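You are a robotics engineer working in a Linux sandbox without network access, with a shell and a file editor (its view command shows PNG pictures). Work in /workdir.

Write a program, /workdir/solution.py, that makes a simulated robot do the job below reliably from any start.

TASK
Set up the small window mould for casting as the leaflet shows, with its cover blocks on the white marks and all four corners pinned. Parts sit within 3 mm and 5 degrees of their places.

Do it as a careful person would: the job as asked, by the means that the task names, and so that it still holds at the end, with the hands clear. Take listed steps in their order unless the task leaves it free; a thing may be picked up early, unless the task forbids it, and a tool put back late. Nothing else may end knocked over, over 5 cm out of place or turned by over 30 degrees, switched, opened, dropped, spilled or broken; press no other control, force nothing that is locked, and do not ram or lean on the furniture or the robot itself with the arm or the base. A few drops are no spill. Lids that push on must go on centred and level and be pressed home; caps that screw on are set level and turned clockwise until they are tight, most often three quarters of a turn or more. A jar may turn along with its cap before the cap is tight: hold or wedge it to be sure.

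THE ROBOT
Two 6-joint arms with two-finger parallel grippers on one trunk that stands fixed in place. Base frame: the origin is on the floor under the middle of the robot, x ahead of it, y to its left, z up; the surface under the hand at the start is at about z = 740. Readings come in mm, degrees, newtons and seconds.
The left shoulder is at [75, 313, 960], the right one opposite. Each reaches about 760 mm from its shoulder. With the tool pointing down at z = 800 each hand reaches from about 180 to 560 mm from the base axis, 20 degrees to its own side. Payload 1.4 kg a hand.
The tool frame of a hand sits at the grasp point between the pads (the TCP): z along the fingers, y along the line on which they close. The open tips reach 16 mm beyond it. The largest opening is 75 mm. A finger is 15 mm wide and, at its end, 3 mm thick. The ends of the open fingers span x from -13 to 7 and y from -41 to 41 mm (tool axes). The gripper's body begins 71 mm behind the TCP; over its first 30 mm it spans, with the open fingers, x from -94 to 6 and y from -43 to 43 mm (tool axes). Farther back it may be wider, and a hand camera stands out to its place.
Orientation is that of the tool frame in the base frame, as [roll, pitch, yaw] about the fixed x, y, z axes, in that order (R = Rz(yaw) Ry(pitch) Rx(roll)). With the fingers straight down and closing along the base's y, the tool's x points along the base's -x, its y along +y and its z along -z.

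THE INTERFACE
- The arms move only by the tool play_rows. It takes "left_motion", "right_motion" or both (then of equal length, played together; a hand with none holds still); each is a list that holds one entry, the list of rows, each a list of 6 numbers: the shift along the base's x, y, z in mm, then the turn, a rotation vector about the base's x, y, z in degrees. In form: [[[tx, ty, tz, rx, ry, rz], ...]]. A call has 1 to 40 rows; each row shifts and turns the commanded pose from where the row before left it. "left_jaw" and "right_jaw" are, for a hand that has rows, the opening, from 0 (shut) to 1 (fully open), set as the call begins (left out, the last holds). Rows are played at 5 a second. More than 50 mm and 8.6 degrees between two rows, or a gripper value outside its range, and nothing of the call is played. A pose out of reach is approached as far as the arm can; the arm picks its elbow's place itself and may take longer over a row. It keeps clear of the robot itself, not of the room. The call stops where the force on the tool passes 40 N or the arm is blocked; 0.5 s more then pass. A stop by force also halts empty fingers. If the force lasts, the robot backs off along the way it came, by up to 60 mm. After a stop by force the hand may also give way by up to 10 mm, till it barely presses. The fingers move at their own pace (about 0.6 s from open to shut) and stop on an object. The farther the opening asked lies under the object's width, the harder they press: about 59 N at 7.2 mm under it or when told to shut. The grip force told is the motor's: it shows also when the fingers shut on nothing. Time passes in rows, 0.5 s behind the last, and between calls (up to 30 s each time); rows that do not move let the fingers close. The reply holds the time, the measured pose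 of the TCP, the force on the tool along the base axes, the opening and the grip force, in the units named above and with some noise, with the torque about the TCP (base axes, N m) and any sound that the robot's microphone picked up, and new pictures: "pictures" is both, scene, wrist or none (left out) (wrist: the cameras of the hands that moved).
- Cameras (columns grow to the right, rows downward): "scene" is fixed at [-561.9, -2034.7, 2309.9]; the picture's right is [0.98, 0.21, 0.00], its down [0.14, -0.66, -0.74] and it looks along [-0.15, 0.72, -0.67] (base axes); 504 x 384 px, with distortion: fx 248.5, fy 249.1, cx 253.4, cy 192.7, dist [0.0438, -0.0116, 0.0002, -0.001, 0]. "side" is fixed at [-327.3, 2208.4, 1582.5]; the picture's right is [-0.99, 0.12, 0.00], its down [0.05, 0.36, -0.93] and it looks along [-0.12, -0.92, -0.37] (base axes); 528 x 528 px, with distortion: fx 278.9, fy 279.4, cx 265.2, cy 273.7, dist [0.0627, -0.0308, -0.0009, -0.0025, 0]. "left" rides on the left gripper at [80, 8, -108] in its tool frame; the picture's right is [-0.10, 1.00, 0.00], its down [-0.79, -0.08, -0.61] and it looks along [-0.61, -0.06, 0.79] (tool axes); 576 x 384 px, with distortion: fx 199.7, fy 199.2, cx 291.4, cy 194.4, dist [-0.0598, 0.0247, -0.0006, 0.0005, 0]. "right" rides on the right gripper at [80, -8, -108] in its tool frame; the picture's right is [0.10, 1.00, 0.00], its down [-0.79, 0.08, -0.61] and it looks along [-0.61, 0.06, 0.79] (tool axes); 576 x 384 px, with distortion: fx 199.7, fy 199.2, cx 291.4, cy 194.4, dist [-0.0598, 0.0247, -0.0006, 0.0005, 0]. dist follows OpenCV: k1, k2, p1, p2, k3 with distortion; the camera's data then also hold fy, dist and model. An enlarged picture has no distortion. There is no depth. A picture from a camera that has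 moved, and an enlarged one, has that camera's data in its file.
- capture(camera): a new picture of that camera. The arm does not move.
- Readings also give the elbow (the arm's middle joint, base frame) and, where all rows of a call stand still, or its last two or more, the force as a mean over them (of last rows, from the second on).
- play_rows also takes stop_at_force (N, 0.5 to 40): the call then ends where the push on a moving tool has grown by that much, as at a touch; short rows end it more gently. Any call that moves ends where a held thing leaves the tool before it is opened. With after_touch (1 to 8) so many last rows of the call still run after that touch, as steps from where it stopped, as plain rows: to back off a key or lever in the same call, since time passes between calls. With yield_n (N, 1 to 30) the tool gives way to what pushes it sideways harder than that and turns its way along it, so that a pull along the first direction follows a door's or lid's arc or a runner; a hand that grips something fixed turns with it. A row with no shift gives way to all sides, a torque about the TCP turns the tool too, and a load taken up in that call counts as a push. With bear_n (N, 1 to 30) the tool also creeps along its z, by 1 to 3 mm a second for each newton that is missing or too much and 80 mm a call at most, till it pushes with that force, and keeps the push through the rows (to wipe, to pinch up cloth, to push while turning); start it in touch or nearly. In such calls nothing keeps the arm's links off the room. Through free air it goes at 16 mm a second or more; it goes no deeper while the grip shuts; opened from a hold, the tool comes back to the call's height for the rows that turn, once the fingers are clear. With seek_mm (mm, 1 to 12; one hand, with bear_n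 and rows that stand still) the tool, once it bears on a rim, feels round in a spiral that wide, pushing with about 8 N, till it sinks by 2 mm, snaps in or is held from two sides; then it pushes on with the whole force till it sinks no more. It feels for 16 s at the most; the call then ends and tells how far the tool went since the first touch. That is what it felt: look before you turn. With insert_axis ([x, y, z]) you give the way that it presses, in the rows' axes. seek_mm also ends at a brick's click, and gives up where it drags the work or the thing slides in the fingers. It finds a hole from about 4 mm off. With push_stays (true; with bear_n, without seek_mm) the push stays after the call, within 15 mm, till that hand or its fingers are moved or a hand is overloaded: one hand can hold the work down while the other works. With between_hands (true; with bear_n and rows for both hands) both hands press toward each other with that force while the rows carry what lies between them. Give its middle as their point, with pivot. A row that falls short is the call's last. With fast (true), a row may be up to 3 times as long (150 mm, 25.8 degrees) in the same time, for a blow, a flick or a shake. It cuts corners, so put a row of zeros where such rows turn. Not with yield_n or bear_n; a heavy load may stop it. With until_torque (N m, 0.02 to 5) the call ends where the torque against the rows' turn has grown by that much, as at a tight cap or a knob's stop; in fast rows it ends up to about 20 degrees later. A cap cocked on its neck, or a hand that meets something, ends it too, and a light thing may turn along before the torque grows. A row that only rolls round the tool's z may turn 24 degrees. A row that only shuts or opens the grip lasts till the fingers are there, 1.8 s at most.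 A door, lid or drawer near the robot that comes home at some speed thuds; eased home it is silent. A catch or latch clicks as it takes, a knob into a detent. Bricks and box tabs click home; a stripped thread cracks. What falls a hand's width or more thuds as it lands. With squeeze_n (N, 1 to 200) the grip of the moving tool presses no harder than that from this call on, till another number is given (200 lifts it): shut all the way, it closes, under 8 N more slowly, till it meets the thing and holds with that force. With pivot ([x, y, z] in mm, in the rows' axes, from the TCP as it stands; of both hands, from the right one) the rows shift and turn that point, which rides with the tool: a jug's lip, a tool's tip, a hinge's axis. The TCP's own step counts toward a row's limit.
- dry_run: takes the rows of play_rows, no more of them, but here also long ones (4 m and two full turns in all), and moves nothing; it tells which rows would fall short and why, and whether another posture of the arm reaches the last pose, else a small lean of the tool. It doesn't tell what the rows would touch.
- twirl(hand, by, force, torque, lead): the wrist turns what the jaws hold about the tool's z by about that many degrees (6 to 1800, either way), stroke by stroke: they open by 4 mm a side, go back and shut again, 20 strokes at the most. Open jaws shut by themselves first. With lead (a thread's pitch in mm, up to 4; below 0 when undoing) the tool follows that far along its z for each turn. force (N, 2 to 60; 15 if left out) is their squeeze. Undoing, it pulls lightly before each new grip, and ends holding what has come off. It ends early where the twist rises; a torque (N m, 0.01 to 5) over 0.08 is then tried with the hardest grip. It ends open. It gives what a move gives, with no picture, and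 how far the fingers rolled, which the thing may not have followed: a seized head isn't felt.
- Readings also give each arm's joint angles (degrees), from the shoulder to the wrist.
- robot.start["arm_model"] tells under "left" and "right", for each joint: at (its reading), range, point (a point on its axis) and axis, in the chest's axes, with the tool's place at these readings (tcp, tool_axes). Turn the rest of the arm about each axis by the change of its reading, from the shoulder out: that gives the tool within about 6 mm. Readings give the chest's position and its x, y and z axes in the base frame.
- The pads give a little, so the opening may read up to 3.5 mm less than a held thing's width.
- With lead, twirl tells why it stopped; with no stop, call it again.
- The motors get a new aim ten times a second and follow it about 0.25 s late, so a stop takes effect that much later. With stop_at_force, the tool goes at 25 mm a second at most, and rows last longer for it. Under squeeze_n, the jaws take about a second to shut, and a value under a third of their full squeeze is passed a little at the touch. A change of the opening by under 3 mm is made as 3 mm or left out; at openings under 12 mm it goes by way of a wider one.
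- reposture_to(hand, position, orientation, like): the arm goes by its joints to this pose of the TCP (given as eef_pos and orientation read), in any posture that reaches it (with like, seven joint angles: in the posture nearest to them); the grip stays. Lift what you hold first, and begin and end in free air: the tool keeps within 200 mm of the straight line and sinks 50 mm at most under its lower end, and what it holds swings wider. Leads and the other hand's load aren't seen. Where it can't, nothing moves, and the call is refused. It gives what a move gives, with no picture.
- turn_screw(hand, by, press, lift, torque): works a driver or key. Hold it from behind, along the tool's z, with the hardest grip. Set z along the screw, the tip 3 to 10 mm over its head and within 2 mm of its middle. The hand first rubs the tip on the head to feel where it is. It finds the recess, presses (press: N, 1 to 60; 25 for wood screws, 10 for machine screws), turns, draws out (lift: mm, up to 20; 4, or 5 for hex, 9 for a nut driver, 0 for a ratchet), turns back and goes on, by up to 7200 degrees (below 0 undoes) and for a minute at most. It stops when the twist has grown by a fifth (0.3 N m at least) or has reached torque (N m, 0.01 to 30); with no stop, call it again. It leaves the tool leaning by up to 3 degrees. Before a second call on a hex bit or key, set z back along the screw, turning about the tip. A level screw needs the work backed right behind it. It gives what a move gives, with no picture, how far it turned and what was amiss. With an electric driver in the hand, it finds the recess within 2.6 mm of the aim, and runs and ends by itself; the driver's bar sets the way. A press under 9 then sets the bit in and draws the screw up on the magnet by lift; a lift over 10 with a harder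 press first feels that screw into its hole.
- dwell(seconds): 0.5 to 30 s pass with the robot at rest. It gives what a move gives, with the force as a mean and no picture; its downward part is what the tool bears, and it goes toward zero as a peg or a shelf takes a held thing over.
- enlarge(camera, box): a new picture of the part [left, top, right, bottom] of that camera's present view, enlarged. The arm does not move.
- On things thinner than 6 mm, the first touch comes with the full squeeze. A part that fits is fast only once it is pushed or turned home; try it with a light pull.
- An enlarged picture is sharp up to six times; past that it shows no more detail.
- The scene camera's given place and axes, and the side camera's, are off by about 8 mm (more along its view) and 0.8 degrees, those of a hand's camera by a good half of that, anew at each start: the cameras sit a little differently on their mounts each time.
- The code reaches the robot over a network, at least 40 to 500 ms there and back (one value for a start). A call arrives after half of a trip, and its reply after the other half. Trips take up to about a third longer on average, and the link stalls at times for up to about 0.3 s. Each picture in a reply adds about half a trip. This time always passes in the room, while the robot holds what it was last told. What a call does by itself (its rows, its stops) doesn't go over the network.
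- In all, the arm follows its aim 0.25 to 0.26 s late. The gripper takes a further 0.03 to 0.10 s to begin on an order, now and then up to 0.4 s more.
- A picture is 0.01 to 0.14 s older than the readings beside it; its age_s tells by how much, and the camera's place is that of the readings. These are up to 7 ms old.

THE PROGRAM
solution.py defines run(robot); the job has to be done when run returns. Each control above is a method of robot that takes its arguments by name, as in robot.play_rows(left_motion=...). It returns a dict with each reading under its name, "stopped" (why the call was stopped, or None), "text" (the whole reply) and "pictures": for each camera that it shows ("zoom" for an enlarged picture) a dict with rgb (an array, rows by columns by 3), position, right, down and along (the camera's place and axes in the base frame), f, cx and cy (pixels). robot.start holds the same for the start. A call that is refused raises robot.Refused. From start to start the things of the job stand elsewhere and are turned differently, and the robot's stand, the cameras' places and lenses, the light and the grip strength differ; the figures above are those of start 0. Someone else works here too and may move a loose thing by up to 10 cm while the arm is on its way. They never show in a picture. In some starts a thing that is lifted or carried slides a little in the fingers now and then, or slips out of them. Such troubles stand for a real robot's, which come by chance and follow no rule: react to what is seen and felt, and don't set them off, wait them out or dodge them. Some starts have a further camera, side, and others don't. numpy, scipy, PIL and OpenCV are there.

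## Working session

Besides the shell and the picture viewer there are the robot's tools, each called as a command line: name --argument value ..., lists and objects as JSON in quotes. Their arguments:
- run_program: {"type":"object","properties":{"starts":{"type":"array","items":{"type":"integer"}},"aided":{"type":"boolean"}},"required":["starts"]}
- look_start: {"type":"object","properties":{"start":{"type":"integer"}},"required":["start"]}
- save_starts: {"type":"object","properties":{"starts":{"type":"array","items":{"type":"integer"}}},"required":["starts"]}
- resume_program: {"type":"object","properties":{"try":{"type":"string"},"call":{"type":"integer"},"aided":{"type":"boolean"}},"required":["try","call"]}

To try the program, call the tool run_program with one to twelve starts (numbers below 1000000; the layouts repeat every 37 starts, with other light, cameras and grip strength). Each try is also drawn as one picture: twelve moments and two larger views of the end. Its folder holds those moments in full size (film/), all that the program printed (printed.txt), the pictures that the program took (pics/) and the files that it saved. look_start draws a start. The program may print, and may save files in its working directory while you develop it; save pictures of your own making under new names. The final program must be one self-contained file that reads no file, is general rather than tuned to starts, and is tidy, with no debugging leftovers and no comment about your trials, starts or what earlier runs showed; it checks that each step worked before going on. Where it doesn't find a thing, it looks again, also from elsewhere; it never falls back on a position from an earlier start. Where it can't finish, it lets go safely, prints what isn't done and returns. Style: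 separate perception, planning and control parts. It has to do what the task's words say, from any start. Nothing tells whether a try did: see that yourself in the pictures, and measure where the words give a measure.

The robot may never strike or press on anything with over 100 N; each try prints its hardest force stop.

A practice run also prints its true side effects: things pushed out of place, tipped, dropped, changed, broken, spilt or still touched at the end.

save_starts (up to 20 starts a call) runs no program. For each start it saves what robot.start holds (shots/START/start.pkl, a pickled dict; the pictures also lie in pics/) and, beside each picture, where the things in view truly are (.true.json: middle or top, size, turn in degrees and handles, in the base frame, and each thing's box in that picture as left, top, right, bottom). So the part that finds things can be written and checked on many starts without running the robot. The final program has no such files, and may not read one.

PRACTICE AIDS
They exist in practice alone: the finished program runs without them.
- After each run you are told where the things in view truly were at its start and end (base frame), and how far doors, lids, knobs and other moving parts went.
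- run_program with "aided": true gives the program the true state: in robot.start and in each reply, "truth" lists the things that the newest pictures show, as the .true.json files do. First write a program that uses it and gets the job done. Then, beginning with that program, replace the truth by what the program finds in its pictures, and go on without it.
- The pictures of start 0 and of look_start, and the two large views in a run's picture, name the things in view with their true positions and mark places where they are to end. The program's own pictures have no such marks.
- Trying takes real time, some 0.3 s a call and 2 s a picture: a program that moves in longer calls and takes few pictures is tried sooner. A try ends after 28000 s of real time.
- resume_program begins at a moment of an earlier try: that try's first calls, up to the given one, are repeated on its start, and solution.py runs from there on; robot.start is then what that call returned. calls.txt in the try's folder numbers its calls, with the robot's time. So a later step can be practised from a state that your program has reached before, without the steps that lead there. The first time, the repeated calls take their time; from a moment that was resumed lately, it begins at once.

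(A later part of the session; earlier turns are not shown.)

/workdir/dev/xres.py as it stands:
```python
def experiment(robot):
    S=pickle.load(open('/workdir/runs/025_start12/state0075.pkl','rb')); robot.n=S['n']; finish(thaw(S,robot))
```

```bash
cd /workdir; cat dev/hooks.py dev/s.py dev/res.sh dev/mk.py dev/ed.py; ls dev; df -h /workdir | tail -1; du -sh runs
```

```text
import pickle,contextlib,time,traceback,sys
np.set_printoptions(precision=1,suppress=True,linewidth=200)
DATA=[]; JOB=[None]; SPY=[None]; WORLD=[None]
TN={'cover block':'cover block','ribbed rod':'ribbed rod','grille bar':'short grille bar','core frame':'core frame','long wall':'long mould wall','short wall':'short mould wall','corner pin':'corner pin','bar rest':'bar rest','pin block':'pin block'}
def pack(p): return {k:(cv2.imencode('.jpg',np.ascontiguousarray(v[:,:,::-1]),[1,97])[1] if k=='rgb' else v) for k,v in p.items()}
class Spy:
    def __init__(s,r): s.r=r; s.start=r.start; s.Refused=r.Refused; s.n=0; s.t=0; s.pics=[]; s.truth=r.start.get('truth'); s.world(s.truth)
    def world(s,truth):
        for t in truth or []:
            if t['name']=='mould pallet' and WORLD[0] is None: WORLD[0]=inv(flat(*t['centre'][:2],745,wrap(t['yaw']+90,180)))
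    def __getattr__(s,name):
        def call(**k):
            out=getattr(s.r,name)(**k); s.n+=1; s.t=out.get('t',s.t)
            if out.get('stopped'): print('STOP',s.n,out['stopped'])
            snd=[l for l in out['text'].split('\n') if 'sound' in l.lower() or 'heard' in l.lower()]
            if snd: print('SOUND',s.n,snd)
            if k.get('pictures'): s.pics=[]; s.truth=out.get('truth'); s.world(s.truth)
            s.pics+=list((out.get('pictures') or {}).values()); s.last=out
            return out
        return call
def terr(thing):
    T=[t for t in SPY[0].truth or [] if t['name']==TN.get(thing.kind.name)]
    if not T or WORLD[0] is None: return ''
    c=carry(thing.pose,(thing.kind.shape.corners.min(0)+thing.kind.shape.corners.max(0))/2)
    t=min(T,key=lambda t:norm(carry(WORLD[0],t['centre'])-c)); return f" err{c-carry(WORLD[0],t['centre'])} yaw{wrap(yaw_of(thing.pose)-t['yaw']-yaw_of(WORLD[0]),180):.0f} tilt{t['tilt']}"
def state(): return [(t.kind.name,t.pose,t.goal is not None) for t in JOB[0].things]
def hook(owner,name):
    def deco(f):
        old=getattr(owner,name) if owner else globals()[name]
        new=lambda *a,**k: f(old,*a,**k)
        setattr(owner,name,new) if owner else globals().__setitem__(name,new)
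    return deco
@hook(Hand,'shoot')
def _(old,self,focus=()):
    shot=old(self,focus); shot.n=self.robot.n
    shot.rec=dict(n=self.robot.n,side=self.side,q=self.q,opening=self.opening,pics=[pack(p) for p in self.robot.pics],truth=self.robot.truth,camera0=shot.camera,cov0=shot.cov,seat=self.model.seat,
                  held=self.held and (self.held.kind.name,self.grip),things=state(),measures=[])
    DATA.append(shot.rec); return shot
@hook(Scout,'__init__')
def _(old,self,robot): JOB[0]=self; old(self,robot)
@hook(Scout,'look')
def _(old,self,hand,focus=()):
    shot=old(self,hand,focus); shot.rec.update(camera=shot.camera,cov=shot.cov,fixed=shot.fixed,hands=[(p,m) for _,p,m in shot.hands],things=state())
    if self.is_bare: print(f'    look {shot.n} {hand.side[0]} '+(f"fix{untwist(inv(shot.rec['camera0'])@shot.camera)}" if shot.fixed else 'free'))
    return shot
@hook(None,'measure')
def _(old,shot,thing,things,cov,starts=None):
    before,c0=thing.pose,thing.centre; cam=shot.camera; scov=shot.cov; fit,cov2=old(shot,thing,things,cov,starts)
    shot.rec['measures'].append(dict(index=things.index(thing),before=before,after=thing.pose,cov=cov,starts=starts,camera=cam,camera2=shot.camera,scov=scov))
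    print(f'      measure n{fit.count} sup{fit.support:.2f} sc{fit.score:.0f} d{np.r_[thing.centre-c0,step(before,thing.pose)[3:]]} sig{np.sqrt(np.diag(cov2))[:3]} cam{carry(shot.camera@inv(cam),c0)-c0}'+terr(thing)); return fit,cov2
@hook(Hand,'settle')
def _(old,self,*a,**k):
    n=self.robot.n; miss=old(self,*a,**k); print(f'    settle {self.robot.n} x{self.robot.n-n} {miss}'); return miss
@hook(Scout,'take_stock')
def _(old,self,chart,kind,rests):
    n=len(self.things); ok=old(self,chart,kind,rests); print(f'  stock {kind.name}',[(*t.centre[:2].round(),*np.round(t.dev,2)) for t in self.things[n:]].__repr__().replace('np.float64','').replace('np.float32',''),'' if ok else 'SHORT'); return ok
@hook(Job,'pick')
def _(old,self,m):
    f=lambda P:f"{carry(P,m.thing.kind.centre)[:2].round()} lean{180-lean_of(P@m.grasp.tool):.0f}"
    print(f'MOVE {SPY[0].n} {m.thing.kind.name} {m.hand.side} risk{m.risk:.1f} {f(m.start)} -> {f(m.end)} '+('goal' if m.goal is not None else 'stage')+f' grip{carry(inv(m.grasp.tool),m.thing.kind.centre)} askew{int(m.grasp.askew)}'); old(self,m); print(f'  picked {SPY[0].n} opening {m.hand.opening}')
@hook(Job,'lower')
def _(old,self,hand,tools,press):
    ok=old(self,hand,tools,press); print(f'  lower {SPY[0].n} {ok} {step(tools[-1],hand.tools(hand.q,0 if press else 1))}'); return ok
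@hook(Job,'put')
def _(old,self,m): self.last_move=m; old(self,m)
@hook(Job,'check')
def _(old,self,move):
    old(self,move); thing=move.thing; print(f'  CHECK {SPY[0].n} off {thing.centre-carry(self.last_move.end,thing.kind.centre)}',np.array(thing.misfit(self.last_move.end)))
KINDS={k.name:k for k in STEPS+(RACK,PIN_BLOCK,MOULD,TRUNK,BENCH_BACK)}
def freeze(J):
    gi=lambda t:None if t.goal is None else [g is t.goal for g in t.kind.goals].index(True)
    return dict(n=SPY[0].n,world=WORLD[0],things=[(t.kind.name,t.pose,gi(t)) for t in J.things],bare=J.is_bare and J.is_bare.args,
        hands=[{**{k:v for k,v in h.__dict__.items() if k not in('robot','model','held')},'model':dict(h.model.__dict__,sightings=list(h.model.sightings)),'held':h.held and J.things.index(h.held)} for h in J.hands],
        rest={k:v for k,v in J.__dict__.items() if k not in('hands','things','trunk','mould','is_bare','last_move','robot','move') and not isinstance(v,(dict,set))})
def thaw(S,robot):
    J=Job.__new__(Job); J.__dict__.update(S['rest']); JOB[0]=J; WORLD[0]=S['world']; J.things=[]; J.hands=[]; J.robot=robot
    for n,P,g in S['things']: t=Thing(KINDS[n],P); t.goal=None if g is None else t.kind.goals[g]; J.things.append(t)
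    J.trunk,J.mould=J.things[:2]; J.is_bare=S['bare'] and functools.partial(look_up,*S['bare'])
    for d in S['hands']:
        h=Hand.__new__(Hand); h.__dict__.update(d); h.robot=robot; h.model=ArmModel.__new__(ArmModel); h.model.__dict__.update(d['model']); h.held=d['held'] and J.things[d['held']]; J.hands.append(h)
    return J
@hook(Job,'make_move')
def _(old,self,*a):
    pickle.dump(freeze(self),open(f'state{SPY[0].n:04d}.pkl','wb')); print(f'STATE {SPY[0].n} cpu {time.process_time():.0f}'); return old(self,*a)
@hook(Job,'install')
def _(old,self,kind):
    try: old(self,kind)
    except Hopeless as e:
        print('HOPELESS',e)
        if any(h.held for h in self.hands) or kind is LONG_WALL or kind is SHORT_WALL: raise
@hook(Job,'recover')
def _(old,self):
    if any(h.held or h.adrift for h in self.hands): print('RECOVER',SPY[0].n,[(h.held and h.held.kind.name,h.adrift,h.opening) for h in self.hands])
    old(self)
_run=run
def run(robot):
    t0=time.process_time(); spy=SPY[0]=Spy(robot)
    with open('log.txt','w',buffering=1) as f, contextlib.redirect_stdout(f):
        try: (globals().get('experiment') or _run)(spy)
        except Exception as e: print('EXC',repr(e),[f'{x.name}:{x.lineno}' for x in traceback.extract_tb(e.__traceback__) if x.name not in('_','<lambda>')])
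        finally:
            J=JOB[0]; print('calls',spy.n,'t',spy.t,'cpu',round(time.process_time()-t0),'placed',sum(t.goal is not None for t in J.things))
            pickle.dump(freeze(J),open('last.pkl','wb'))
            pickle.dump(dict(shots=DATA,models={h.side:h.model.__dict__ for h in J.hands},things=state(),world=WORLD[0]),open('data.pkl','wb'))
    print(''.join(open('log.txt').readlines()[-2:]))
# compact summary of logs: python dev/s.py RUN [starts...]   (K=kind filter)
import sys,glob,re,os
run=sys.argv[1]; K=os.environ.get('K','')
for d in sorted(glob.glob(f'runs/{run}_start*'),key=lambda d:int(d.split('start')[1])):
    if sys.argv[2:] and d.split('start')[1] not in sys.argv[2:]: continue
    out=[]; cur=None; err=''
    for l in open(d+'/log.txt'):
        l=l.rstrip(); c=lambda s:re.sub(r'\s+',' ',s).replace('[ ','[').replace(' ]',']').replace('. ',' ').replace('.]',']').replace('.,',',')
        if l.startswith('MOVE'):
            m=re.match(r'MOVE (\d+) (\w+) (\w+) (\w)\w+ risk(\S+) (\[.*?\]) lean(\d+) -> (\[.*?\]) lean(\d+) (\w+).*askew(\d)',l)
            out.append(f"{m[1]} {m[3] if m[3]!='wall' else m[2]} {m[4]}{m[5]}{'*'*int(m[11])} {c(m[6])}{m[7]}>{c(m[8])}{m[9]}{'' if m[10]=='goal' else ' stage'}")
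        elif l.startswith('      measure'): err=c(l[l.find(' err'):]).split(' yaw')[0] if ' err' in l else ''
        elif l.startswith('  lower'):
            if 'False' in l: out[-1]+=' F'+c(l.split('False ')[1]).rsplit(' ',3)[0]+']'
        elif l.startswith('  CHECK'): out[-1]+=' ok' if float(c(l).split('[')[-1].split()[0])<2 and float(c(l).split()[-1][:-1])<3 else ' OFF'+c(l.split('off ')[1])+err
        elif l.startswith('  stock'):
            if 'SHORT' in l or out: out.append('  '+c(l)[:90])
        elif l.startswith(('    ','STATE','  picked')): pass
        else: out.append('  '+c(l)[:200])
    if K: out=[o for o in out if o.startswith(' ') or any(k in o.split()[1] for k in K.split(','))]
    if os.environ.get('B'): out=[o for o in out if not(o.endswith(' ok') and ' F[' not in o)]
    print('==',d.split('_')[1]); print('\n'.join(out))
#!/bin/bash
# res.sh RUN CALL : builds a solution that goes on from the saved state
printf "def experiment(robot):\n    S=pickle.load(open('/workdir/runs/$1/state%04d.pkl','rb')); robot.n=S['n']; finish(thaw(S,robot))\n" $2 > dev/xres.py
python dev/mk.py dev/hooks.py dev/xres.py
# builds solution.py = src (+ dev add-ons given as arguments)
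import sys,glob
src=''.join(open(f).read() for f in sorted(glob.glob('src/*.py')))
for f in sys.argv[1:]: src+='\n'+open(f).read()
compile(src,'solution.py','exec'); open('solution.py','w').write(src); print('built',src.count('\n'),'lines')
def sub(f,a,b):
    f='src/'+f if not f.startswith('dev/') else f
    s=open(f).read(); assert s.count(a)==1,(f,a,s.count(a)); open(f,'w').write(s.replace(a,b))
def cut(f,a,b,new):
    f='src/'+f if not f.startswith('dev/') else f
    s=open(f).read(); i=s.index(a); j=s.index(b,i) if b else len(s); open(f,'w').write(s[:i]+new+s[j:])
a1.py
a2.py
a3.py
a4.py
a5.py
a6.py
a7.py
a8.py
a9.py
b1.py
b2.py
b3.py
b4.py
b5.py
b6.py
basefit.pkl
c1.py
c2.py
c3.py
c4.py
c5.py
c6.py
c7.py
c8.py
e1.py
e10.py
e11.py
e12.py
e13.py
e2.py
e3.py
e4.py
e5.py
e6.py
e7.py
e8.py
e9.py
ed.py
ee.py
ex_base.py
found0.pkl
found10.pkl
found11.pkl
found12.pkl
found2.pkl
found3.pkl
found4.pkl
found5.pkl
found6.pkl
found7.pkl
found8.pkl
found9.pkl
g1.py
g10.py
g2.py
g3.py
g4.py
g5.py
g6.py
g7.py
g8.py
g9.py
hooks.py
kin0.py
layouts.pkl
layouts.py
lib.py
m0.pkl
mk.py
mk0.py
mont.py
p1.py
p2.py
p3.py
q1.py
r1.py
res.sh
s.py
survey_base.pkl
util.py
v1.py
v2.py
v3.py
views0.pkl
x1.py
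x2.py
xres.py
/dev/vda        252G  3.6G   78G   5% /
1.9G	runs
```

```bash
cd /workdir; ls runs/028_start17 runs/028_start17/film; cat dev/lib.py dev/v2.py; python dev/s.py 028 17 13
```

```text
runs/028_start17:
calls.txt
data.pkl
film
film.png
last.pkl
log.txt
pics
printed.txt
solution.py
state0075.pkl
state0102.pkl
state0125.pkl
state0151.pkl
state0179.pkl
state0218.pkl
state0243.pkl
state0276.pkl
state0315.pkl
state0349.pkl
state0383.pkl
state0414.pkl
state0446.pkl
state0478.pkl
state0504.pkl
state0527.pkl
state0550.pkl
state0573.pkl
state0594.pkl
state0617.pkl
state0640.pkl
state0675.pkl
state0709.pkl
state0743.pkl
state0759.pkl

runs/028_start17/film:
00_0s.png
01_67s.png
02_138s.png
03_227s.png
04_384s.png
05_612s.png
06_941s.png
07_1169s.png
08_1452s.png
09_1794s.png
10_2214s.png
11_2696s.png
import glob,os,pickle,json,time,sys
_root=os.path.dirname(os.path.dirname(os.path.abspath(__file__)))
for _f in sorted(glob.glob(_root+'/src/*.py')): exec(compile(open(_f).read(),_f,'exec'))
np.set_printoptions(precision=2,suppress=True,linewidth=170)
def loadpic(f):
    d=json.load(open(f.replace('.png','.json')))
    for k in ('position','right','down','along'): d[k]=np.array(d[k])
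    d['rgb']=cv2.imread(f)[:,:,::-1].copy()
    return d
def given(p):
    U,_,V=np.linalg.svd(np.c_[p['right'],p['down'],p['along']]); return frame(U@V,p['position'])
def save(f,rgb): cv2.imwrite(f,np.ascontiguousarray(rgb[:,:,::-1]))
def overlay(view,sights,x,k=1,w=None):
    im=cv2.resize(view.rgb,None,fx=k,fy=k,interpolation=cv2.INTER_CUBIC); n=0
    for s in sights:
        if s.view is not view: continue
        if not s.choose(x): continue
        st,ex=s.scan(4); good=(st*np.exp(-.5*(ex/.7)**2)).max(1)>.3
        for u,g in zip(s.pixels,good):
            a,b=np.rint((u+.5)*k-.5).astype(int); im[b:b+(2 if k>1 else 1),a:a+(2 if k>1 else 1)]=(0,255,0) if g else (255,0,0)
    return im
def grid(ims,cols,f='pics/mont.png'):
    ims=list(ims)
    while len(ims)%cols: ims.append(ims[0]*0)
    save(f,np.vstack([np.hstack(ims[i:i+cols]) for i in range(0,len(ims),cols)]))
def fit_geometry(builder,P,fixed,obs,widths=(2.5,2,1.5,1,1,.8),prior=1.5,blockers=lambda o:[],verbose=True):
    """obs: list of dict(views=[View], rel=pose in camera)."""
    P=dict(P); names=[k for k in P if k not in fixed]
    for width in widths:
        B=Shape(*builder(P)); V0=B.corners; dV=[]
        for k in names:
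            Q=dict(P);Q[k]+=.01; dV.append((corners_of(*builder(Q))-V0)/.01)
        dV=np.array(dV); dP=dV[:,B.ends[:,0]]*(1-B.fraction)[None,:,None]+dV[:,B.ends[:,1]]*B.fraction[None,:,None]
        H=np.eye(len(names))/prior**2; g=np.zeros(len(names)); keep=[]; sup=[]; rs=[]
        for o in obs:
            Js=[];Ks=[];ws=[];ms=[]
            for v in o['views']:
                s=Sight(v,B,lambda x:o['rel']@twist(x),blockers(o))
                if not s.choose(np.zeros(6)): continue
                J=np.stack([s.offsets(.001*c)/.001 for c in np.eye(6)],1)
                K=np.stack([((v.project(carry(o['rel'],B.points[s.index]+.01*d[s.index]))-s.pixels)*s.normal).sum(1)/.01 for d in dP],1)
                st,ex=s.scan(int(3*width)+2); w=st*np.exp(-.5*(ex/width)**2); k=w.argmax(1); r=np.arange(len(k))
                Js.append(J);Ks.append(K);ws.append(w[r,k]);ms.append(np.clip(ex[r,k],-20,20))
            if not Js: continue
            J,K,w,m=np.vstack(Js),np.vstack(Ks),np.hstack(ws),np.hstack(ms)
            A=inv(J.T@(J*w[:,None])+np.eye(6)*.1); Bm=J.T@(K*w[:,None]); b=J.T@(w*m)
            H+=K.T@(K*w[:,None])-Bm.T@A@Bm; g+=K.T@(w*m)-Bm.T@A@b; keep.append((o,A,Bm,b)); sup.append(np.mean(w>.3)); rs.append(np.sqrt((w*m*m).sum()/w.sum()))
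        d=np.linalg.solve(H,g)*1.3
        for k,x in zip(names,d): P[k]+=x
        for o,A,Bm,b in keep: o['rel']=o['rel']@twist(A@(b*1.3-Bm@d))
        if verbose: print('w',width,'sup',np.mean(sup).round(3),'rms',np.mean(rs).round(3),'maxstep',np.abs(d).max().round(2))
    sg=np.sqrt(np.diag(inv(H)))
    print(', '.join(f'{k}={P[k]:.2f}'+(f'(±{s:.2f})' if s>.1 else '') for k,s in zip(names,sg)))
    return P
def survey(s):
    D=pickle.load(open(f'runs/010_start{s}/data.pkl','rb'))
    for d in D:
        for p in d['pics']: p['rgb']=cv2.imdecode(p['rgb'],1)
    return D
SURVEYED=[0,1,3,5,8,10,12,15,16,20,30,34]
def loadrun(f):
    D=pickle.load(open(f,'rb'))
    for d in D:
        for p in d['pics']: p['rgb']=cv2.imdecode(p['rgb'],1)
    return D

def corners_of(S,O=(),bores=()): return np.vstack(list(S)+list(O)+[ring(x,y,z,r) for _,x,y,*e,r in bores for z in e])
def loaddata(f):
    D=pickle.load(open(f+'/data.pkl','rb'))
    for d in D['shots']:
        for p in d['pics']: p['rgb']=cv2.imdecode(p['rgb'],1)
    return D
def reshot(d,camera=None):
    return Shot(d['pics'],d.get('camera',d['camera0']) if camera is None else camera,d.get('cov',d['cov0']),d['seat'],d['opening'])
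def triangulate(rays):
    A=sum(np.eye(3)-np.outer(d,d) for o,d in rays); b=sum((np.eye(3)-np.outer(d,d))@o for o,d in rays); return np.linalg.solve(A,b)
def truth_of(D):
    out={}
    for d in D['shots']:
        for t in d['truth'] or []: out[t['name'],tuple(np.round(t['centre'][:2]))]=t
    return list(out.values())
NAMES={'cover block':BLOCK,'ribbed rod':ROD,'short grille bar':BAR,'core frame':FRAME,'long mould wall':LONG_WALL,'short mould wall':SHORT_WALL,'corner pin':PIN,'bar rest':RACK,'pin block':PIN_BLOCK}
def models_of(D):
    out={}
    for h,m in D['models'].items(): out[h]=ArmModel(h,np.eye(4)); out[h].__dict__.update(m)
    return out
def true_things(D):
    T=truth_of(D); b=[t for t in T if t['name']=='mould pallet']; out=[]
    if b: W=inv(flat(*b[0]['centre'][:2],745,b[0]['yaw']+90))
    else:
        p=np.mean([inv(m.stand)[:2,3] for m in models_of(D).values()],0); W=inv(flat(*(np.round((p-(20,0))/50)*50+(30,0)),745))
    for t in T:
        k=NAMES.get(t['name'])
        if k is None: continue
        x,y,z=t['centre']; a=t['yaw']
        if k is PIN: P=flat(x,y,z,a+270)@frame(rot('y',90))@shift(0,0,-23) if t['tilt']>45 else flat(x,y,z-23,a)
        elif k in(ROD,BAR): P=flat(x,y,z,a)
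        elif k is RACK: P=flat(x,y,740,a+90)
        else: P=flat(x,y,740,a)@shift(0,{LONG_WALL:-13.5,SHORT_WALL:-13}.get(k,0),0)
        out.append(Thing(k,W@P))
    return W,out
RUNS={0:'runs/022_start0',**{s:f'runs/023_start{s}' for s in range(2,13)}}
def shots_of(D):
    Ms=models_of(D); out=[]
    for d in D['shots']:
        sh=reshot(d,d['camera'] if d.get('fixed') else Ms[d['side']].camera(d['q'])); sh.n=d['n']; sh.side=d['side']
        if not d.get('fixed'): sh.cov=Ms[d['side']].camera_spread(d['q'])
        out.append(sh)
    return out

KINDS={k.name:k for k in STEPS+(RACK,PIN_BLOCK,MOULD,TRUNK,BENCH_BACK)}
def load2(f):
    D=pickle.load(open(f+'/data.pkl','rb')); return {d['n']:d for d in D['shots']},D
def shot2(d):
    pics=[dict(p,rgb=cv2.imdecode(p['rgb'],1)[:,:,::-1]) for p in d['pics']]
    sh=Shot(pics,d.get('camera',d['camera0']),d.get('cov',d['cov0']),d['seat'],d['opening']); sh.n=d['n']
    if 'hands' in d: sh.hands=[(s,p,m) for s,(p,m) in zip([PALM,FINGERS[1],FINGERS[-1]]*2,d['hands'])]
    things=[Thing(KINDS[n],P) for n,P,g in d['things']]
    for t,(n,P,g) in zip(things,d['things']): t.goal=P if g else None
    return sh,things
def show_measure(d,k=-1,which='after'):
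    sh,things=shot2(d); ims=[]
    if not d['measures']: return [v.rgb for v in sh.views]
    m=d['measures'][k]; t=things[m['index']]; t.pose=m[which]; sh.camera=m['camera2' if which=='after' else 'camera']
    S=sh.sights(t.kind.shape,lambda x:inv(sh.camera)@t.pose,sh.blockers(things,t),gap=3)
    for v in sh.views:
        im=overlay(v,S,None).copy(); im=cv2.resize(im,(576,384)); cv2.putText(im,str(d['n']),(5,20),0,.7,(255,255,0),2); ims.append(im)
    return ims
import sys; sys.path.insert(0,'dev')
from lib import *
ims=[]
for a in sys.argv[1:]:
    if a.startswith('runs/'): S,D=load2(a)
    else: ims+=show_measure(S[int(a)])
grid(ims,min(len(ims),3 if len(ims)!=4 else 2))
== start13
76 block r4.3 [164 -337]0>[5 -7]0 stage ok
102 block l5.5 [3 -8]6>[-92 100]6 ok
123 block r4.3 [118 -243]0>[-22 6]0 stage ok
148 block r5.5 [118 -523]6>[-92 -100]6
  a cover block is not where it was
   stock cover block [((31.0), (-523.0), (0.73), (0.91))]
160 block l5.5 [-22 5]6>[-92 -100]6 ok
187 block r4.4 [31 -523]0>[-11 -7]0 stage OFF[2.5 -1.1 0.5] [2.8 0.6]
211 block r4.6 [-9 -8]6>[92 -100]6 F[0.1 1.4 3.6] OFF[5.3 -0.1 0.3] [5.3 0.2]
249 block r4.6 [98 -100]6>[92 -100]6 ok
273 block r4.6 [180 -227]18>[4 4]18 stage ok
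297 block l4.5 [4 4]0>[92 100]0 F[2.6 -1.3 8.5] ok
334 rod r5.2 [-75 -432]63>[92 0]24 OFF[5 4 -8.8] [10.9 0.7]
372 rod l5.4 [94 -6]1>[-92 0]15 OFF[2.6 -1.7 -8.2] [8.7 0.5]
405 rod l5.7 [-91 2]1>[-92 0]15 OFF[0.5 0.9 -1.7] [2 1.3]
436 rod r5.7 [-81 -393]0>[-179 -78]15 stage
  EXC Refused('row 1 steps farther than a row can; nothing moved') ['run:1997', 'run:1896', 'finish:1888', 'install:1879', 'make_move:1844', 'put:1784', 'settle:1474', 'glide:1469', '_play:1426', 'call:
  calls 449 t 1494.9 cpu 310 placed 5
== start17
76 block r4.3 [146 -308]0>[9 5]0 stage ok
103 block l5.5 [8 6]6>[-92 -100]6 ok
126 block r4.4 [207 -475]12>[13 -0]12 stage ok
151 block r4.8 [192 -233]6>[-92 100]6 ok
181 block l4.4 [13 0]6>[92 -100]6 F[1.7 -1.1 4.7] ok
219 block r4.7 [252 -303]24>[17 1]24 stage ok
244 block l4.3 [17 1]0>[92 100]0 F[2.4 -0.7 8.4] ok
281 rod r4.9 [-48 -447]24>[92 0]24 OFF[-1.8 2 -0.9] [2.8 0.5] err[0.7 0 -0.4]
320 rod l4.9 [91 2]20>[-92 0]19 OFF[-0.1 2.3 -5.5] [6 0.3] err[-0.6 2.3 -5]
354 rod r5.2 [-90 3]15>[-92 0]15 OFF[-0.1 3.4 -0.5] [3.4 0.5] err[-0.6 0.4 -0]
388 rod l4.5 [-92 3]15>[-92 0]15 OFF[2.2 1.3 -7.4] [7.8 0.6] err[1.7 2.3 -6.9]
419 rod r5.1 [-93 3]0>[-92 0]15 OFF[2.2 -0.6 -4] [4.6 0.8] err[-0.3 -5.6 -3.5]
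451 rod l4.8 [-91 1]15>[-92 0]15 OFF[1.9 2.2 -6.2] [6.9 0.3] err[-0.6 -4.8 -5.7]
483 rod r5.5 [-89 13]15>[-92 0]15
  STOP 493 stopped in row 13 (right hand): the held thing left the tool; the commanded pose is now the measured one
  the right arm stopped: stopped in row 13 (right hand): the held thing left the tool; the commanded pose is now the measured one
  RECOVER 493 [(None, False, 14.8), ('ribbed rod', True, 0.0)]
  a ribbed rod is not where it was
   stock ribbed rod [((-89.0), (-6.0), (0.66), (0.85))]
509 rod r4.8 [-88 -8]31>[-92 0]16
  a ribbed rod is not where it was
   stock ribbed rod [((-88.0), (-6.0), (0.72), (0.87))]
533 rod l4.7 [-89 -3]15>[-92 0]15
  a ribbed rod is not where it was
   stock ribbed rod [((-88.0), (-3.0), (0.69), (0.79))]
556 rod l4.9 [-88 -3]31>[-92 0]16
  a ribbed rod is not where it was
   stock ribbed rod [((-87.0), (-7.0), (0.61), (0.88))]
577 rod l4.8 [-89 -8]30>[-92 0]15
  a ribbed rod is not where it was
   stock ribbed rod [((-87.0), (-8.0), (0.59), (0.88))]
599 rod r4.8 [-88 -9]31>[-92 0]16
  a ribbed rod is not where it was
   stock ribbed rod [((-87.0), (-8.0), (0.64), (0.8))]
622 rod r5.0 [-87 -9]31>[-92 0]16
  a ribbed rod is not where it was
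   stock ribbed rod [((-86.0), (-7.0), (0.56), (0.88))]
645 rod r5.1 [-89 -9]19>[-92 0]12 OFF[6.1 -0.9 -0.1] [6.1 0.2] err[0.6 -31.9 0.4]
681 rod r5.6 [-87 20]30>[-92 0]15 OFF[1.2 0.9 -4.8] [5 0.9] err[-0.3 -0.1 -4.3]
  HOPELESS the ribbed rods would not go into their places
714 bar l3.9 [-16 -261]16>[0 22]6 OFF[4.6 0.3 1.3] [4.8 1.2] err[0.6 0.3 1.7]
747 bar l3.8 [5 22]2>[0 66]0
  a grille bar is not where it was
   stock grille bar [((-43.0), (22.0), (0.48), (0.6))]
764 bar r4.0 [-31 21]12>[0 -66]12
  a grille bar is not where it was
  RECOVER 780 [(None, False, 30.2), ('grille bar', False, 11.4)]
  EXC TypeError("_() got an unexpected keyword argument 'careful'") ['run:1997', 'run:1896', 'finish:1888', 'install:1872', 'recover:1863']
  calls 780 t 2695.1 cpu 509 placed 4
```

View /workdir/start0/pics/000_side.png

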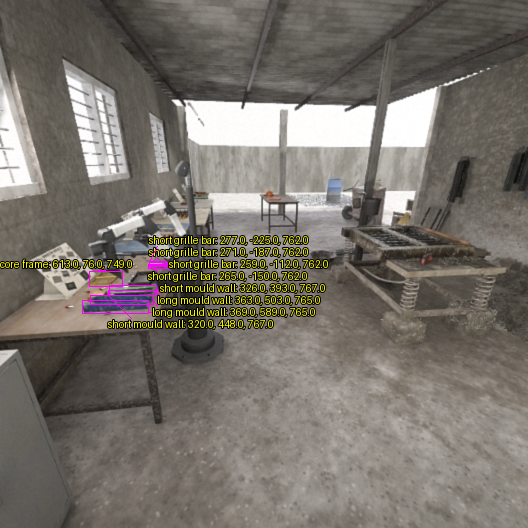

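```bash
cd /workdir; sed -n '/^MOVE 281/,/^MOVE 419/p' runs/028_start17/log.txt | cut -c1-230
```

```text
MOVE 281 ribbed rod right risk4.9 [ -48. -447.] lean24 -> [92.  0.] lean24 goal grip[-0.5  0.  12. ] askew0
    settle 284 x1 [ 1.1 -0.3  0.1 -0.1 -0.1  0.2]
    look 285 r fix[-0.5  0.5 -0.1 -0.1 -0.1 -0.3]
      measure n144 sup0.92 sc0 d[ 0.8 -2.  -0.1 -0.  -0.2 -0.4] sig[2.7 0.8 0.3] cam[-0.1 -0.4  0.6] err[-5.7 -0.8 -0.1] yaw0 tilt0
    settle 286 x1 [ 0.7 -0.5  0.6 -0.  -0.1 -0.3]
  picked 289 opening 4.7
    settle 291 x1 [-0.7 -0.5 -0.4  0.  -0.1  0.1]
    look 292 r fix[ 1.4 -1.1 -1.2 -0.1 -0.1 -0. ]
      measure n87 sup0.83 sc-0 d[-0.1 -0.1 -4.2  9.  -0.2 -0.5] sig[0.3 3.9 2.6] cam[0. 0. 0.] err[-0.5 -7.6 -5.4] yaw-1 tilt1
    look 296 l fix[-0.1 -0.1 -0.   0.3 -0.1 -0.2]
      measure n308 sup0.69 sc0 d[  0.9   5.    8.  -10.1  -3.3   0. ] sig[0.2 0.6 0.3] cam[-0.  0.  0.] err[-0.6 -2.6  0.6] yaw-0 tilt1
    settle 300 x3 [-2.9 -2.  -9.1 -0.7  0.6 -0.1]
    settle 305 x4 [ 0.2 -0.4 -0.3 -0.2  0.1 -0. ]
  lower 305 True [-0.2  0.4  1.3  0.2 -0.1  0. ]
    look 311 r fix[-0.8 -1.   0.   0.2 -0.2  0.1]
      measure n362 sup0.72 sc1 d[-0.6  1.2 -2.5  0.8  0.7  1. ] sig[0.6 0.5 0.8] cam[-0. -0.  0.] err[ 1.9 -0.8 -2. ] yaw1 tilt4
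    look 315 r fix[ 0.8 -0.7 -0.8  0.   0.1 -0.1]
      measure n420 sup0.64 sc3 d[-1.2  0.9  1.6 -0.7 -0.1 -0.5] sig[0.1 0.2 0.1] cam[ 0. -0.  0.] err[ 0.7  0.  -0.4] yaw1 tilt4
  CHECK 315 off [-1.8  2.  -0.9] [2.8 0.5]
STATE 315 cpu 258
    look 320 l fix[ 0.8  0.8  1.3  0.2  0.1 -0.1]
      measure n546 sup0.62 sc2 d[-0.1  0.  -0.  -0.1  0.  -0. ] sig[0.1 0.3 0.2] cam[-0.  0.  0.] err[ 0.6  0.1 -0.4] yaw0 tilt4
MOVE 320 ribbed rod left risk4.9 [91.  2.] lean20 -> [-92.   0.] lean19 goal grip[-0.5  0.  14. ] askew0
    settle 323 x1 [ 0.4  0.8 -1.4 -0.1  0.1  0.2]
    look 324 l fix[-1.  -0.2  0.8  0.1  0.1 -0.1]
      measure n150 sup0.65 sc-1 d[-0.7  0.  -0.1  0.   0.  -0.4] sig[0.1 3.  0.3] cam[0. 0. 0.] err[-0.1  0.1 -0.5] yaw0 tilt4
    settle 326 x2 [ 1.7  0.3 -0.4 -0.1 -0.1  0. ]
  picked 329 opening 4.7
    settle 332 x1 [-0.2 -1.   0.7  0.1 -0.  -0.1]
    look 333 l fix[-0.1 -0.1 -0.6 -0.  -0.1  0.1]
      measure n110 sup0.92 sc-0 d[-0.3  0.1  1.   0.1  0.   0.4] sig[0.6 4.  2.4] cam[ 0. -0.  0.] err[-0.1 -0.5  0.8] yaw0 tilt3
    look 337 r fix[ 1.8 -1.1  0.2  0.1 -0.3 -0.1]
      measure n54 sup0.93 sc8 d[-0.1  1.1  0.2  0.5 -0.3  0.1] sig[0.3 0.8 1.2] cam[ 0. -0.  0.] err[-0.2  0.6  0.9] yaw0 tilt3
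    settle 341 x3 [-0.6  0.4  0.2  0.2  0.  -0.1]
    settle 343 x1 [ 0.1 -0.2 -0.3 -0.1 -0.1  0. ]
  lower 343 True [-0.1  0.2  1.3  0.1  0.1 -0. ]
    look 349 l fix[-0.7  1.2  0.7  0.4  0.1  0.3]
      measure n331 sup0.68 sc1 d[-0.1  2.3 -5.5 -0.3 -0.6  0.1] sig[0.  0.8 0.3] cam[0. 0. 0.] err[-0.6  2.3 -5. ] yaw0 tilt3
  CHECK 349 off [-0.1  2.3 -5.5] [6.  0.3]
STATE 349 cpu 271
    look 354 r fix[-0.2  0.2  0.2  0.1  0.1  0. ]
      measure n407 sup0.74 sc4 d[ 2.9  0.3 -0.3 -0.   0.2 -0.2] sig[0.1 0.4 0.1] cam[-0.  0.  0.] err[ 2.2  2.6 -5.3] yaw-0 tilt3
MOVE 354 ribbed rod right risk5.2 [-90.   3.] lean15 -> [-92.   0.] lean15 goal grip[-0.5  0.  14. ] askew0
    settle 357 x1 [ 0.7  1.4  3.8  0.5 -0.4 -0.1]
    look 358 r fix[-0.7 -0.1 -1.1  0.1  0.2  0.1]
      measure n127 sup0.63 sc-1 d[-1.2  0.  -0.   0.   0.   0. ] sig[0.1 3.  0.3] cam[ 0.  0. -0.] err[ 1.1  2.6 -5.3] yaw-0 tilt3
    settle 359 x1 [-0.7  0.2 -1.   0.2  0.1  0.1]
  picked 362 opening 4.7
    settle 365 x2 [0.7 1.1 1.4 0.1 0.1 0.1]
    look 366 r fix[-0.2 -0.3 -0.6  0.1  0.2  0. ]
      measure n109 sup1.00 sc0 d[-0.2 -0.   1.5  0.9  0.   0.3] sig[0.5 4.  2.4] cam[ 0.  0. -0.] err[ 0.8  2.5 -2.9] yaw0 tilt1
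    look 370 l fix[ 0.1 -0.2  0.2  0.1  0.  -0.1]
      measure n165 sup0.61 sc1 d[-0.1 -6.2  0.8  0.  -0.2 -0. ] sig[0.1 0.5 0.5] cam[-0. -0. -0.] err[ 0.6 -3.7 -2.1] yaw0 tilt1
    settle 373 x2 [ 0.4 -0.2 -0.2  0.2  0.1  0. ]
    settle 377 x3 [ 0.6  0.3 -0.1 -0.1 -0.  -0.1]
  lower 377 True [-0.6 -0.3  1.1  0.1  0.   0.1]
    look 383 r fix[-0.7 -0.4  0.   0.   0.2 -0.1]
      measure n496 sup0.64 sc2 d[-0.1  3.4 -0.5 -0.  -0.   0.5] sig[0.1 0.3 0.8] cam[ 0. -0.  0.] err[-0.6  0.4 -0. ] yaw-0 tilt1
  CHECK 383 off [-0.1  3.4 -0.5] [3.4 0.5]
STATE 383 cpu 284
    look 388 l fix[ 0.3  0.9  0.5  0.  -0.3  0.2]
      measure n462 sup0.58 sc1 d[ 0.3  0.1  0.  -0.   0.  -0.3] sig[0.  0.3 0.2] cam[-0. -0. -0.] err[-0.3  0.5 -0. ] yaw-1 tilt1
MOVE 388 ribbed rod left risk4.5 [-92.   3.] lean15 -> [-92.   0.] lean15 goal grip[-0.5  0.  12. ] askew0
    settle 391 x1 [ 1.4  0.7 -0.   0.2 -0.1  0.1]
    look 392 l fix[ 0.2  0.1 -0.8 -0.1 -0.1 -0.1]
      measure n154 sup0.64 sc-2 d[-0.1 -0.   0.  -0.  -0.   0.3] sig[0.1 3.  0.3] cam[-0. -0. -0.] err[-0.4  0.5 -0. ] yaw-0 tilt1
    settle 393 x1 [-0.5 -1.1 -0.9 -0.  -0.   0. ]
  picked 396 opening 4.7
    settle 398 x1 [-0.7  1.2  0.9 -0.1  0.   0.1]
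    look 399 l fix[ 0.3  0.2 -0.6 -0.  -0.2 -0.1]
      measure n109 sup0.92 sc-0 d[-0.4  0.   0.7 -1.6  0.  -0.1] sig[0.6 4.  2.3] cam[-0. -0. -0.] err[-0.5 -1.9  1.4] yaw-0 tilt2
    look 403 r fix[ 1.  -0.4 -0.6  0.2 -0.4 -0.2]
      measure n178 sup0.62 sc8 d[ 0.2  2.5 -1.3  1.9 -0.6  0.4] sig[0.1 0.6 0.4] cam[ 0. -0.  0.] err[-0.3  0.5  0.1] yaw0 tilt2
    settle 406 x2 [ 0.7  0.2  0.  -0.  -0.2  0.2]
    settle 408 x1 [-0.2  0.3 -0.9  0.2  0.1  0.1]
  lower 408 True [ 0.2 -0.3  1.9 -0.2 -0.1 -0.1]
    look 414 l fix[-0.2  0.8  0.4  0.2 -0.  -0. ]
      measure n388 sup0.87 sc5 d[ 2.2  1.3 -7.4 -0.2 -0.3  0.6] sig[0.1 0.6 0.5] cam[-0. -0.  0.] err[ 1.7  2.3 -6.9] yaw-0 tilt0
  CHECK 414 off [ 2.2  1.3 -7.4] [7.8 0.6]
STATE 414 cpu 298
    look 419 r fix[-0.9  0.7 -0.4 -0.1  0.1  0.1]
      measure n427 sup0.65 sc-0 d[-2.3  2.1 -0.2 -0.1 -0.1  0.1] sig[0.  0.4 0.2] cam[-0. -0.  0.] err[-0.5  4.4 -7.1] yaw-0 tilt0
MOVE 419 ribbed rod right risk5.1 [-93.   3.] lean0 -> [-92.   0.] lean15 goal grip[-0.5  0.  14. ] askew0
```

```bash
cd /workdir; export OMP_NUM_THREADS=1; python dev/v2.py runs/028_start17 349 292
```

```text
(no output)
```

View /workdir/pics/mont.png

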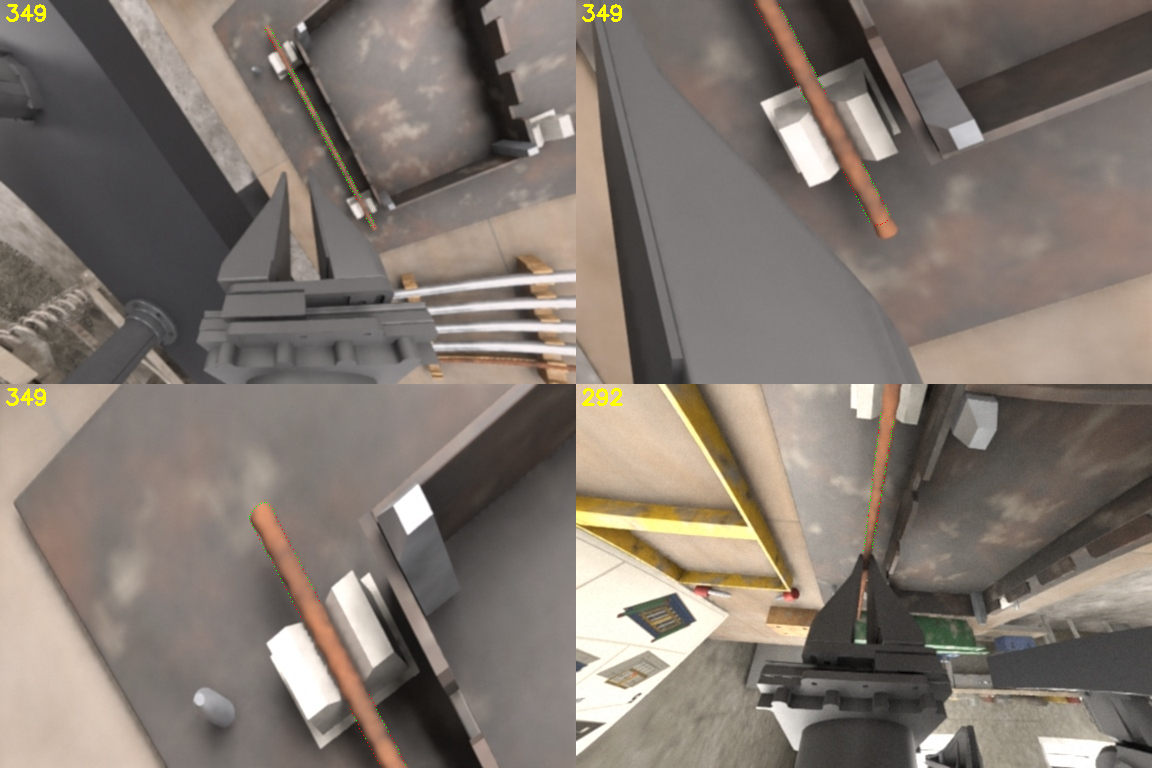

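```bash
cd /workdir; tail -12 runs/028_start13/calls.txt | cut -c1-420; grep -c "short" runs/028_start*/calls.txt; grep -h "short" runs/028_start18/calls.txt | cut -c1-500 | head -5; tail -22 runs/028_start13/log.txt | cut -c1-200
```

```text
438 1457.3 s play_rows
439 1460.8 s play_rows
440 1461.9 s play_rows
441 1466.3 s play_rows
442 1470.6 s play_rows
443 1471.9 s play_rows
444 1475.6 s play_rows
445 1484.5 s play_rows
446 1486.8 s play_rows
447 1490.3 s play_rows
448 1493.8 s play_rows
449 1494.9 s play_rows
runs/028_start13/calls.txt:0
runs/028_start14/calls.txt:0
runs/028_start17/calls.txt:0
runs/028_start18/calls.txt:0
runs/028_start21/calls.txt:0
runs/028_start22/calls.txt:0
runs/028_start23/calls.txt:0
runs/028_start26/calls.txt:0
    look 421 r fix[ 0.5 -0.8  1.3  0.1 -0.  -0.1]
      measure n208 sup0.58 sc4 d[-0.8 -2.   2.8 -1.6  0.6 -0.4] sig[0.1 0.5 0.3] cam[ 0. -0.  0.]
    settle 423 x1 [-0.2  0.1 -0.3 -0.1  0.  -0.1]
    settle 425 x1 [ 0.  -0.2  0.2  0.1  0.  -0.1]
  lower 425 True [-0.   0.2  0.8 -0.1 -0.   0.1]
    look 431 l fix[-0.  -0.5  0.   0.2 -0.1  0.2]
      measure n445 sup0.60 sc4 d[ 0.5  0.9 -1.7 -1.2  0.7 -0.3] sig[0.  0.6 0.5] cam[-0. -0.  0.]
  CHECK 431 off [ 0.5  0.9 -1.7] [2.  1.3]
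STATE 431 cpu 300
    look 436 r fix[ 0.7 -0.4  0.1 -0.  -0.   0. ]
      measure n574 sup0.75 sc2 d[-2.1 -0.4 -0.1  0.1 -0.1  0.2] sig[0.7 0.4 0.3] cam[ 0.  -0.3  0.7]
MOVE 436 ribbed rod right risk5.7 [ -81. -393.] lean0 -> [-179.  -78.] lean15 stage grip[-0.5  0.  14. ] askew0
    settle 439 x1 [-1.   0.6  0.1 -0.  -0.2 -0.2]
    look 440 r fix[ 0.4 -0.3 -0.7 -0.  -0.2  0.2]
      measure n161 sup0.89 sc-0 d[ 0.  -0.2 -0.1 -0.  -0.   0. ] sig[3.  0.5 0.3] cam[ 0.  -0.1  0.1]
    settle 441 x1 [ 0.1 -0.1 -0.8 -0.1 -0.  -0.1]
  picked 444 opening 4.9
    settle 448 x2 [ 0.1 -0.6 -0.1 -0.1  0.1 -0.1]
    look 449 r fix[-0.6 -0.3 -0.8 -0.1 -0.  -0.2]
      measure n109 sup0.95 sc-0 d[-2.4  3.4 -8.1 12.7 -0.3 -4.8] sig[0.9 4.  2.5] cam[ 0.  0. -0.]
EXC Refused('row 1 steps farther than a row can; nothing moved') ['run:1997', 'run:1896', 'finish:1888', 'install:1879', 'make_move:1844', 'put:1784', 'settle:1474', 'glide:1469', '_play:1426', 'call:
calls 449 t 1494.9 cpu 310 placed 5
```

```bash
cd /workdir; python dev/s.py 028 18; tail -12 runs/028_start18/log.txt | cut -c1-200; cat dev/p1.py
```

```text
== start18
80 block r5.8 [177 -296]30>[92 100]30 OFF[-4.2 -1.2 -0.1] [4.4 0.2] err[-5.7 -0.2 0.4]
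108 block l4.4 [88 99]0>[92 100]0 F[2.6 0.1 7.5] ok
143 block r5.5 [44 -464]6>[-92 100]6 F[-2.1 -1.3 5.3] OFF[-1 -8.3 -0] [8.3 14.7] err[-0.5 -0.3 0.5]
198 block l6.7 [-93 92]6>[-92 -100]6
  EXC Refused('row 1 steps farther than a row can; nothing moved') ['run:1997', 'run:1896', 'finish:1888', 'install:1879', 'make_move:1843', 'pick:1755', 'settle:1474', 'glide:1469', '_play:1426', 'call
  calls 204 t 693.1 cpu 218 placed 1
  lower 186 True [-0.8 -1.6  2.7 -0.4 -0.2  0.1]
    look 190 r free
    look 193 r free
    look 197 r fix[-0.4 -1.8 -0.7  0.1  0.  -0.4]
      measure n375 sup0.91 sc141 d[-1.  -8.3 -0.  -0.1 -0.1 14.7] sig[0.1 0.1 0.2] cam[ 0.  0. -0.] err[-0.5 -0.3  0.5] yaw-0 tilt0
  CHECK 197 off [-1.  -8.3 -0. ] [ 8.3 14.7]
STATE 197 cpu 219
MOVE 198 cover block left risk6.7 [-93.  92.] lean6 -> [ -92. -100.] lean6 goal grip[-8.1  0.  17.3] askew0
    settle 202 x1 [ -57.8  -91.3 -107.4   -2.5    0.4   -8.8]
    look 204 l free
EXC Refused('row 1 steps farther than a row can; nothing moved') ['run:1997', 'run:1896', 'finish:1888', 'install:1879', 'make_move:1843', 'pick:1755', 'settle:1474', 'glide:1469', '_play:1426', 'call
calls 204 t 693.1 cpu 218 placed 1
import sys; sys.path.insert(0,'dev')
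from lib import *
KINDS={k.name:k for k in STEPS+(RACK,PIN_BLOCK,MOULD,TRUNK,BENCH_BACK)}
class FakeHand:
    STIFFNESS=Hand.STIFFNESS
    def __init__(s,m): s.model=m; s.side=m.side
def simulate(things,hands,verbose=True):
    rng=np.random.default_rng(0); out=[]
    def rooms_for(thing):
        return {h:Room([(t.pose,t.kind.boxes) for t in things if t is not thing]+arm_boxes(hands[h is hands[0]].model,PARKED)) for h in hands}
    for k in STEPS:
        if os.environ.get('K') and str(STEPS.index(k)) not in os.environ['K']:
            for t,g in zip([t for t in things if t.kind is k],k.goals): t.pose=g; t.goal=g
            continue
        line=k.name.split()[0][:5]+':'; t0=time.time()
        for _ in range(14):
            goals=[g for g in k.goals if not any(t.goal is g for t in things)]; loose=[t for t in things if t.kind is k and t.goal is None]
            if not goals or not loose: break
            m=plan_move(loose,goals,rooms_for,lambda f:np.ones(f.shape[:2]),rng)
            if m is None:
                R=rooms_for(loose[0]); 
                line+=' FAIL['+' '.join('%.0f,%.0f:%.1f'%(*t.centre[:2],Stand(rooms_for(t),k,t.pose,entry_of(t)).risks.min()) for t in loose)+' goals '+' '.join('%.1f'%Stand(R,k,g,k.entry).risks.min() for g in goals)+']'
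                for t,g in zip(loose,goals): t.pose=g; t.goal=g
                break
            lean=lambda T:180-lean_of(T@m.grasp.tool)
            line+=f' {m.hand.side[0]}{m.risk:.1f}({lean(m.start):.0f},{lean(m.end):.0f})'+('*' if m.grasp.askew else '')+('' if m.goal is not None else '>%.0f,%.0f'%tuple(m.end[:2,3]))
            m.thing.pose=m.end; m.thing.goal=m.goal
        out.append(line+(f' {time.time()-t0:.0f}s' if time.time()-t0>5 else ''))
    return out
if __name__=='__main__':
  for s in map(int,sys.argv[1:]):
    D=pickle.load(open(RUNS[s]+'/data.pkl','rb')); hands=[FakeHand(m) for m in models_of(D).values()]
    things=[Thing(KINDS[n],P) for n,P in pickle.load(open(f'dev/found{s}.pkl','rb'))]
    print(s,'\n   '.join(simulate(things,hands)),flush=True)
```

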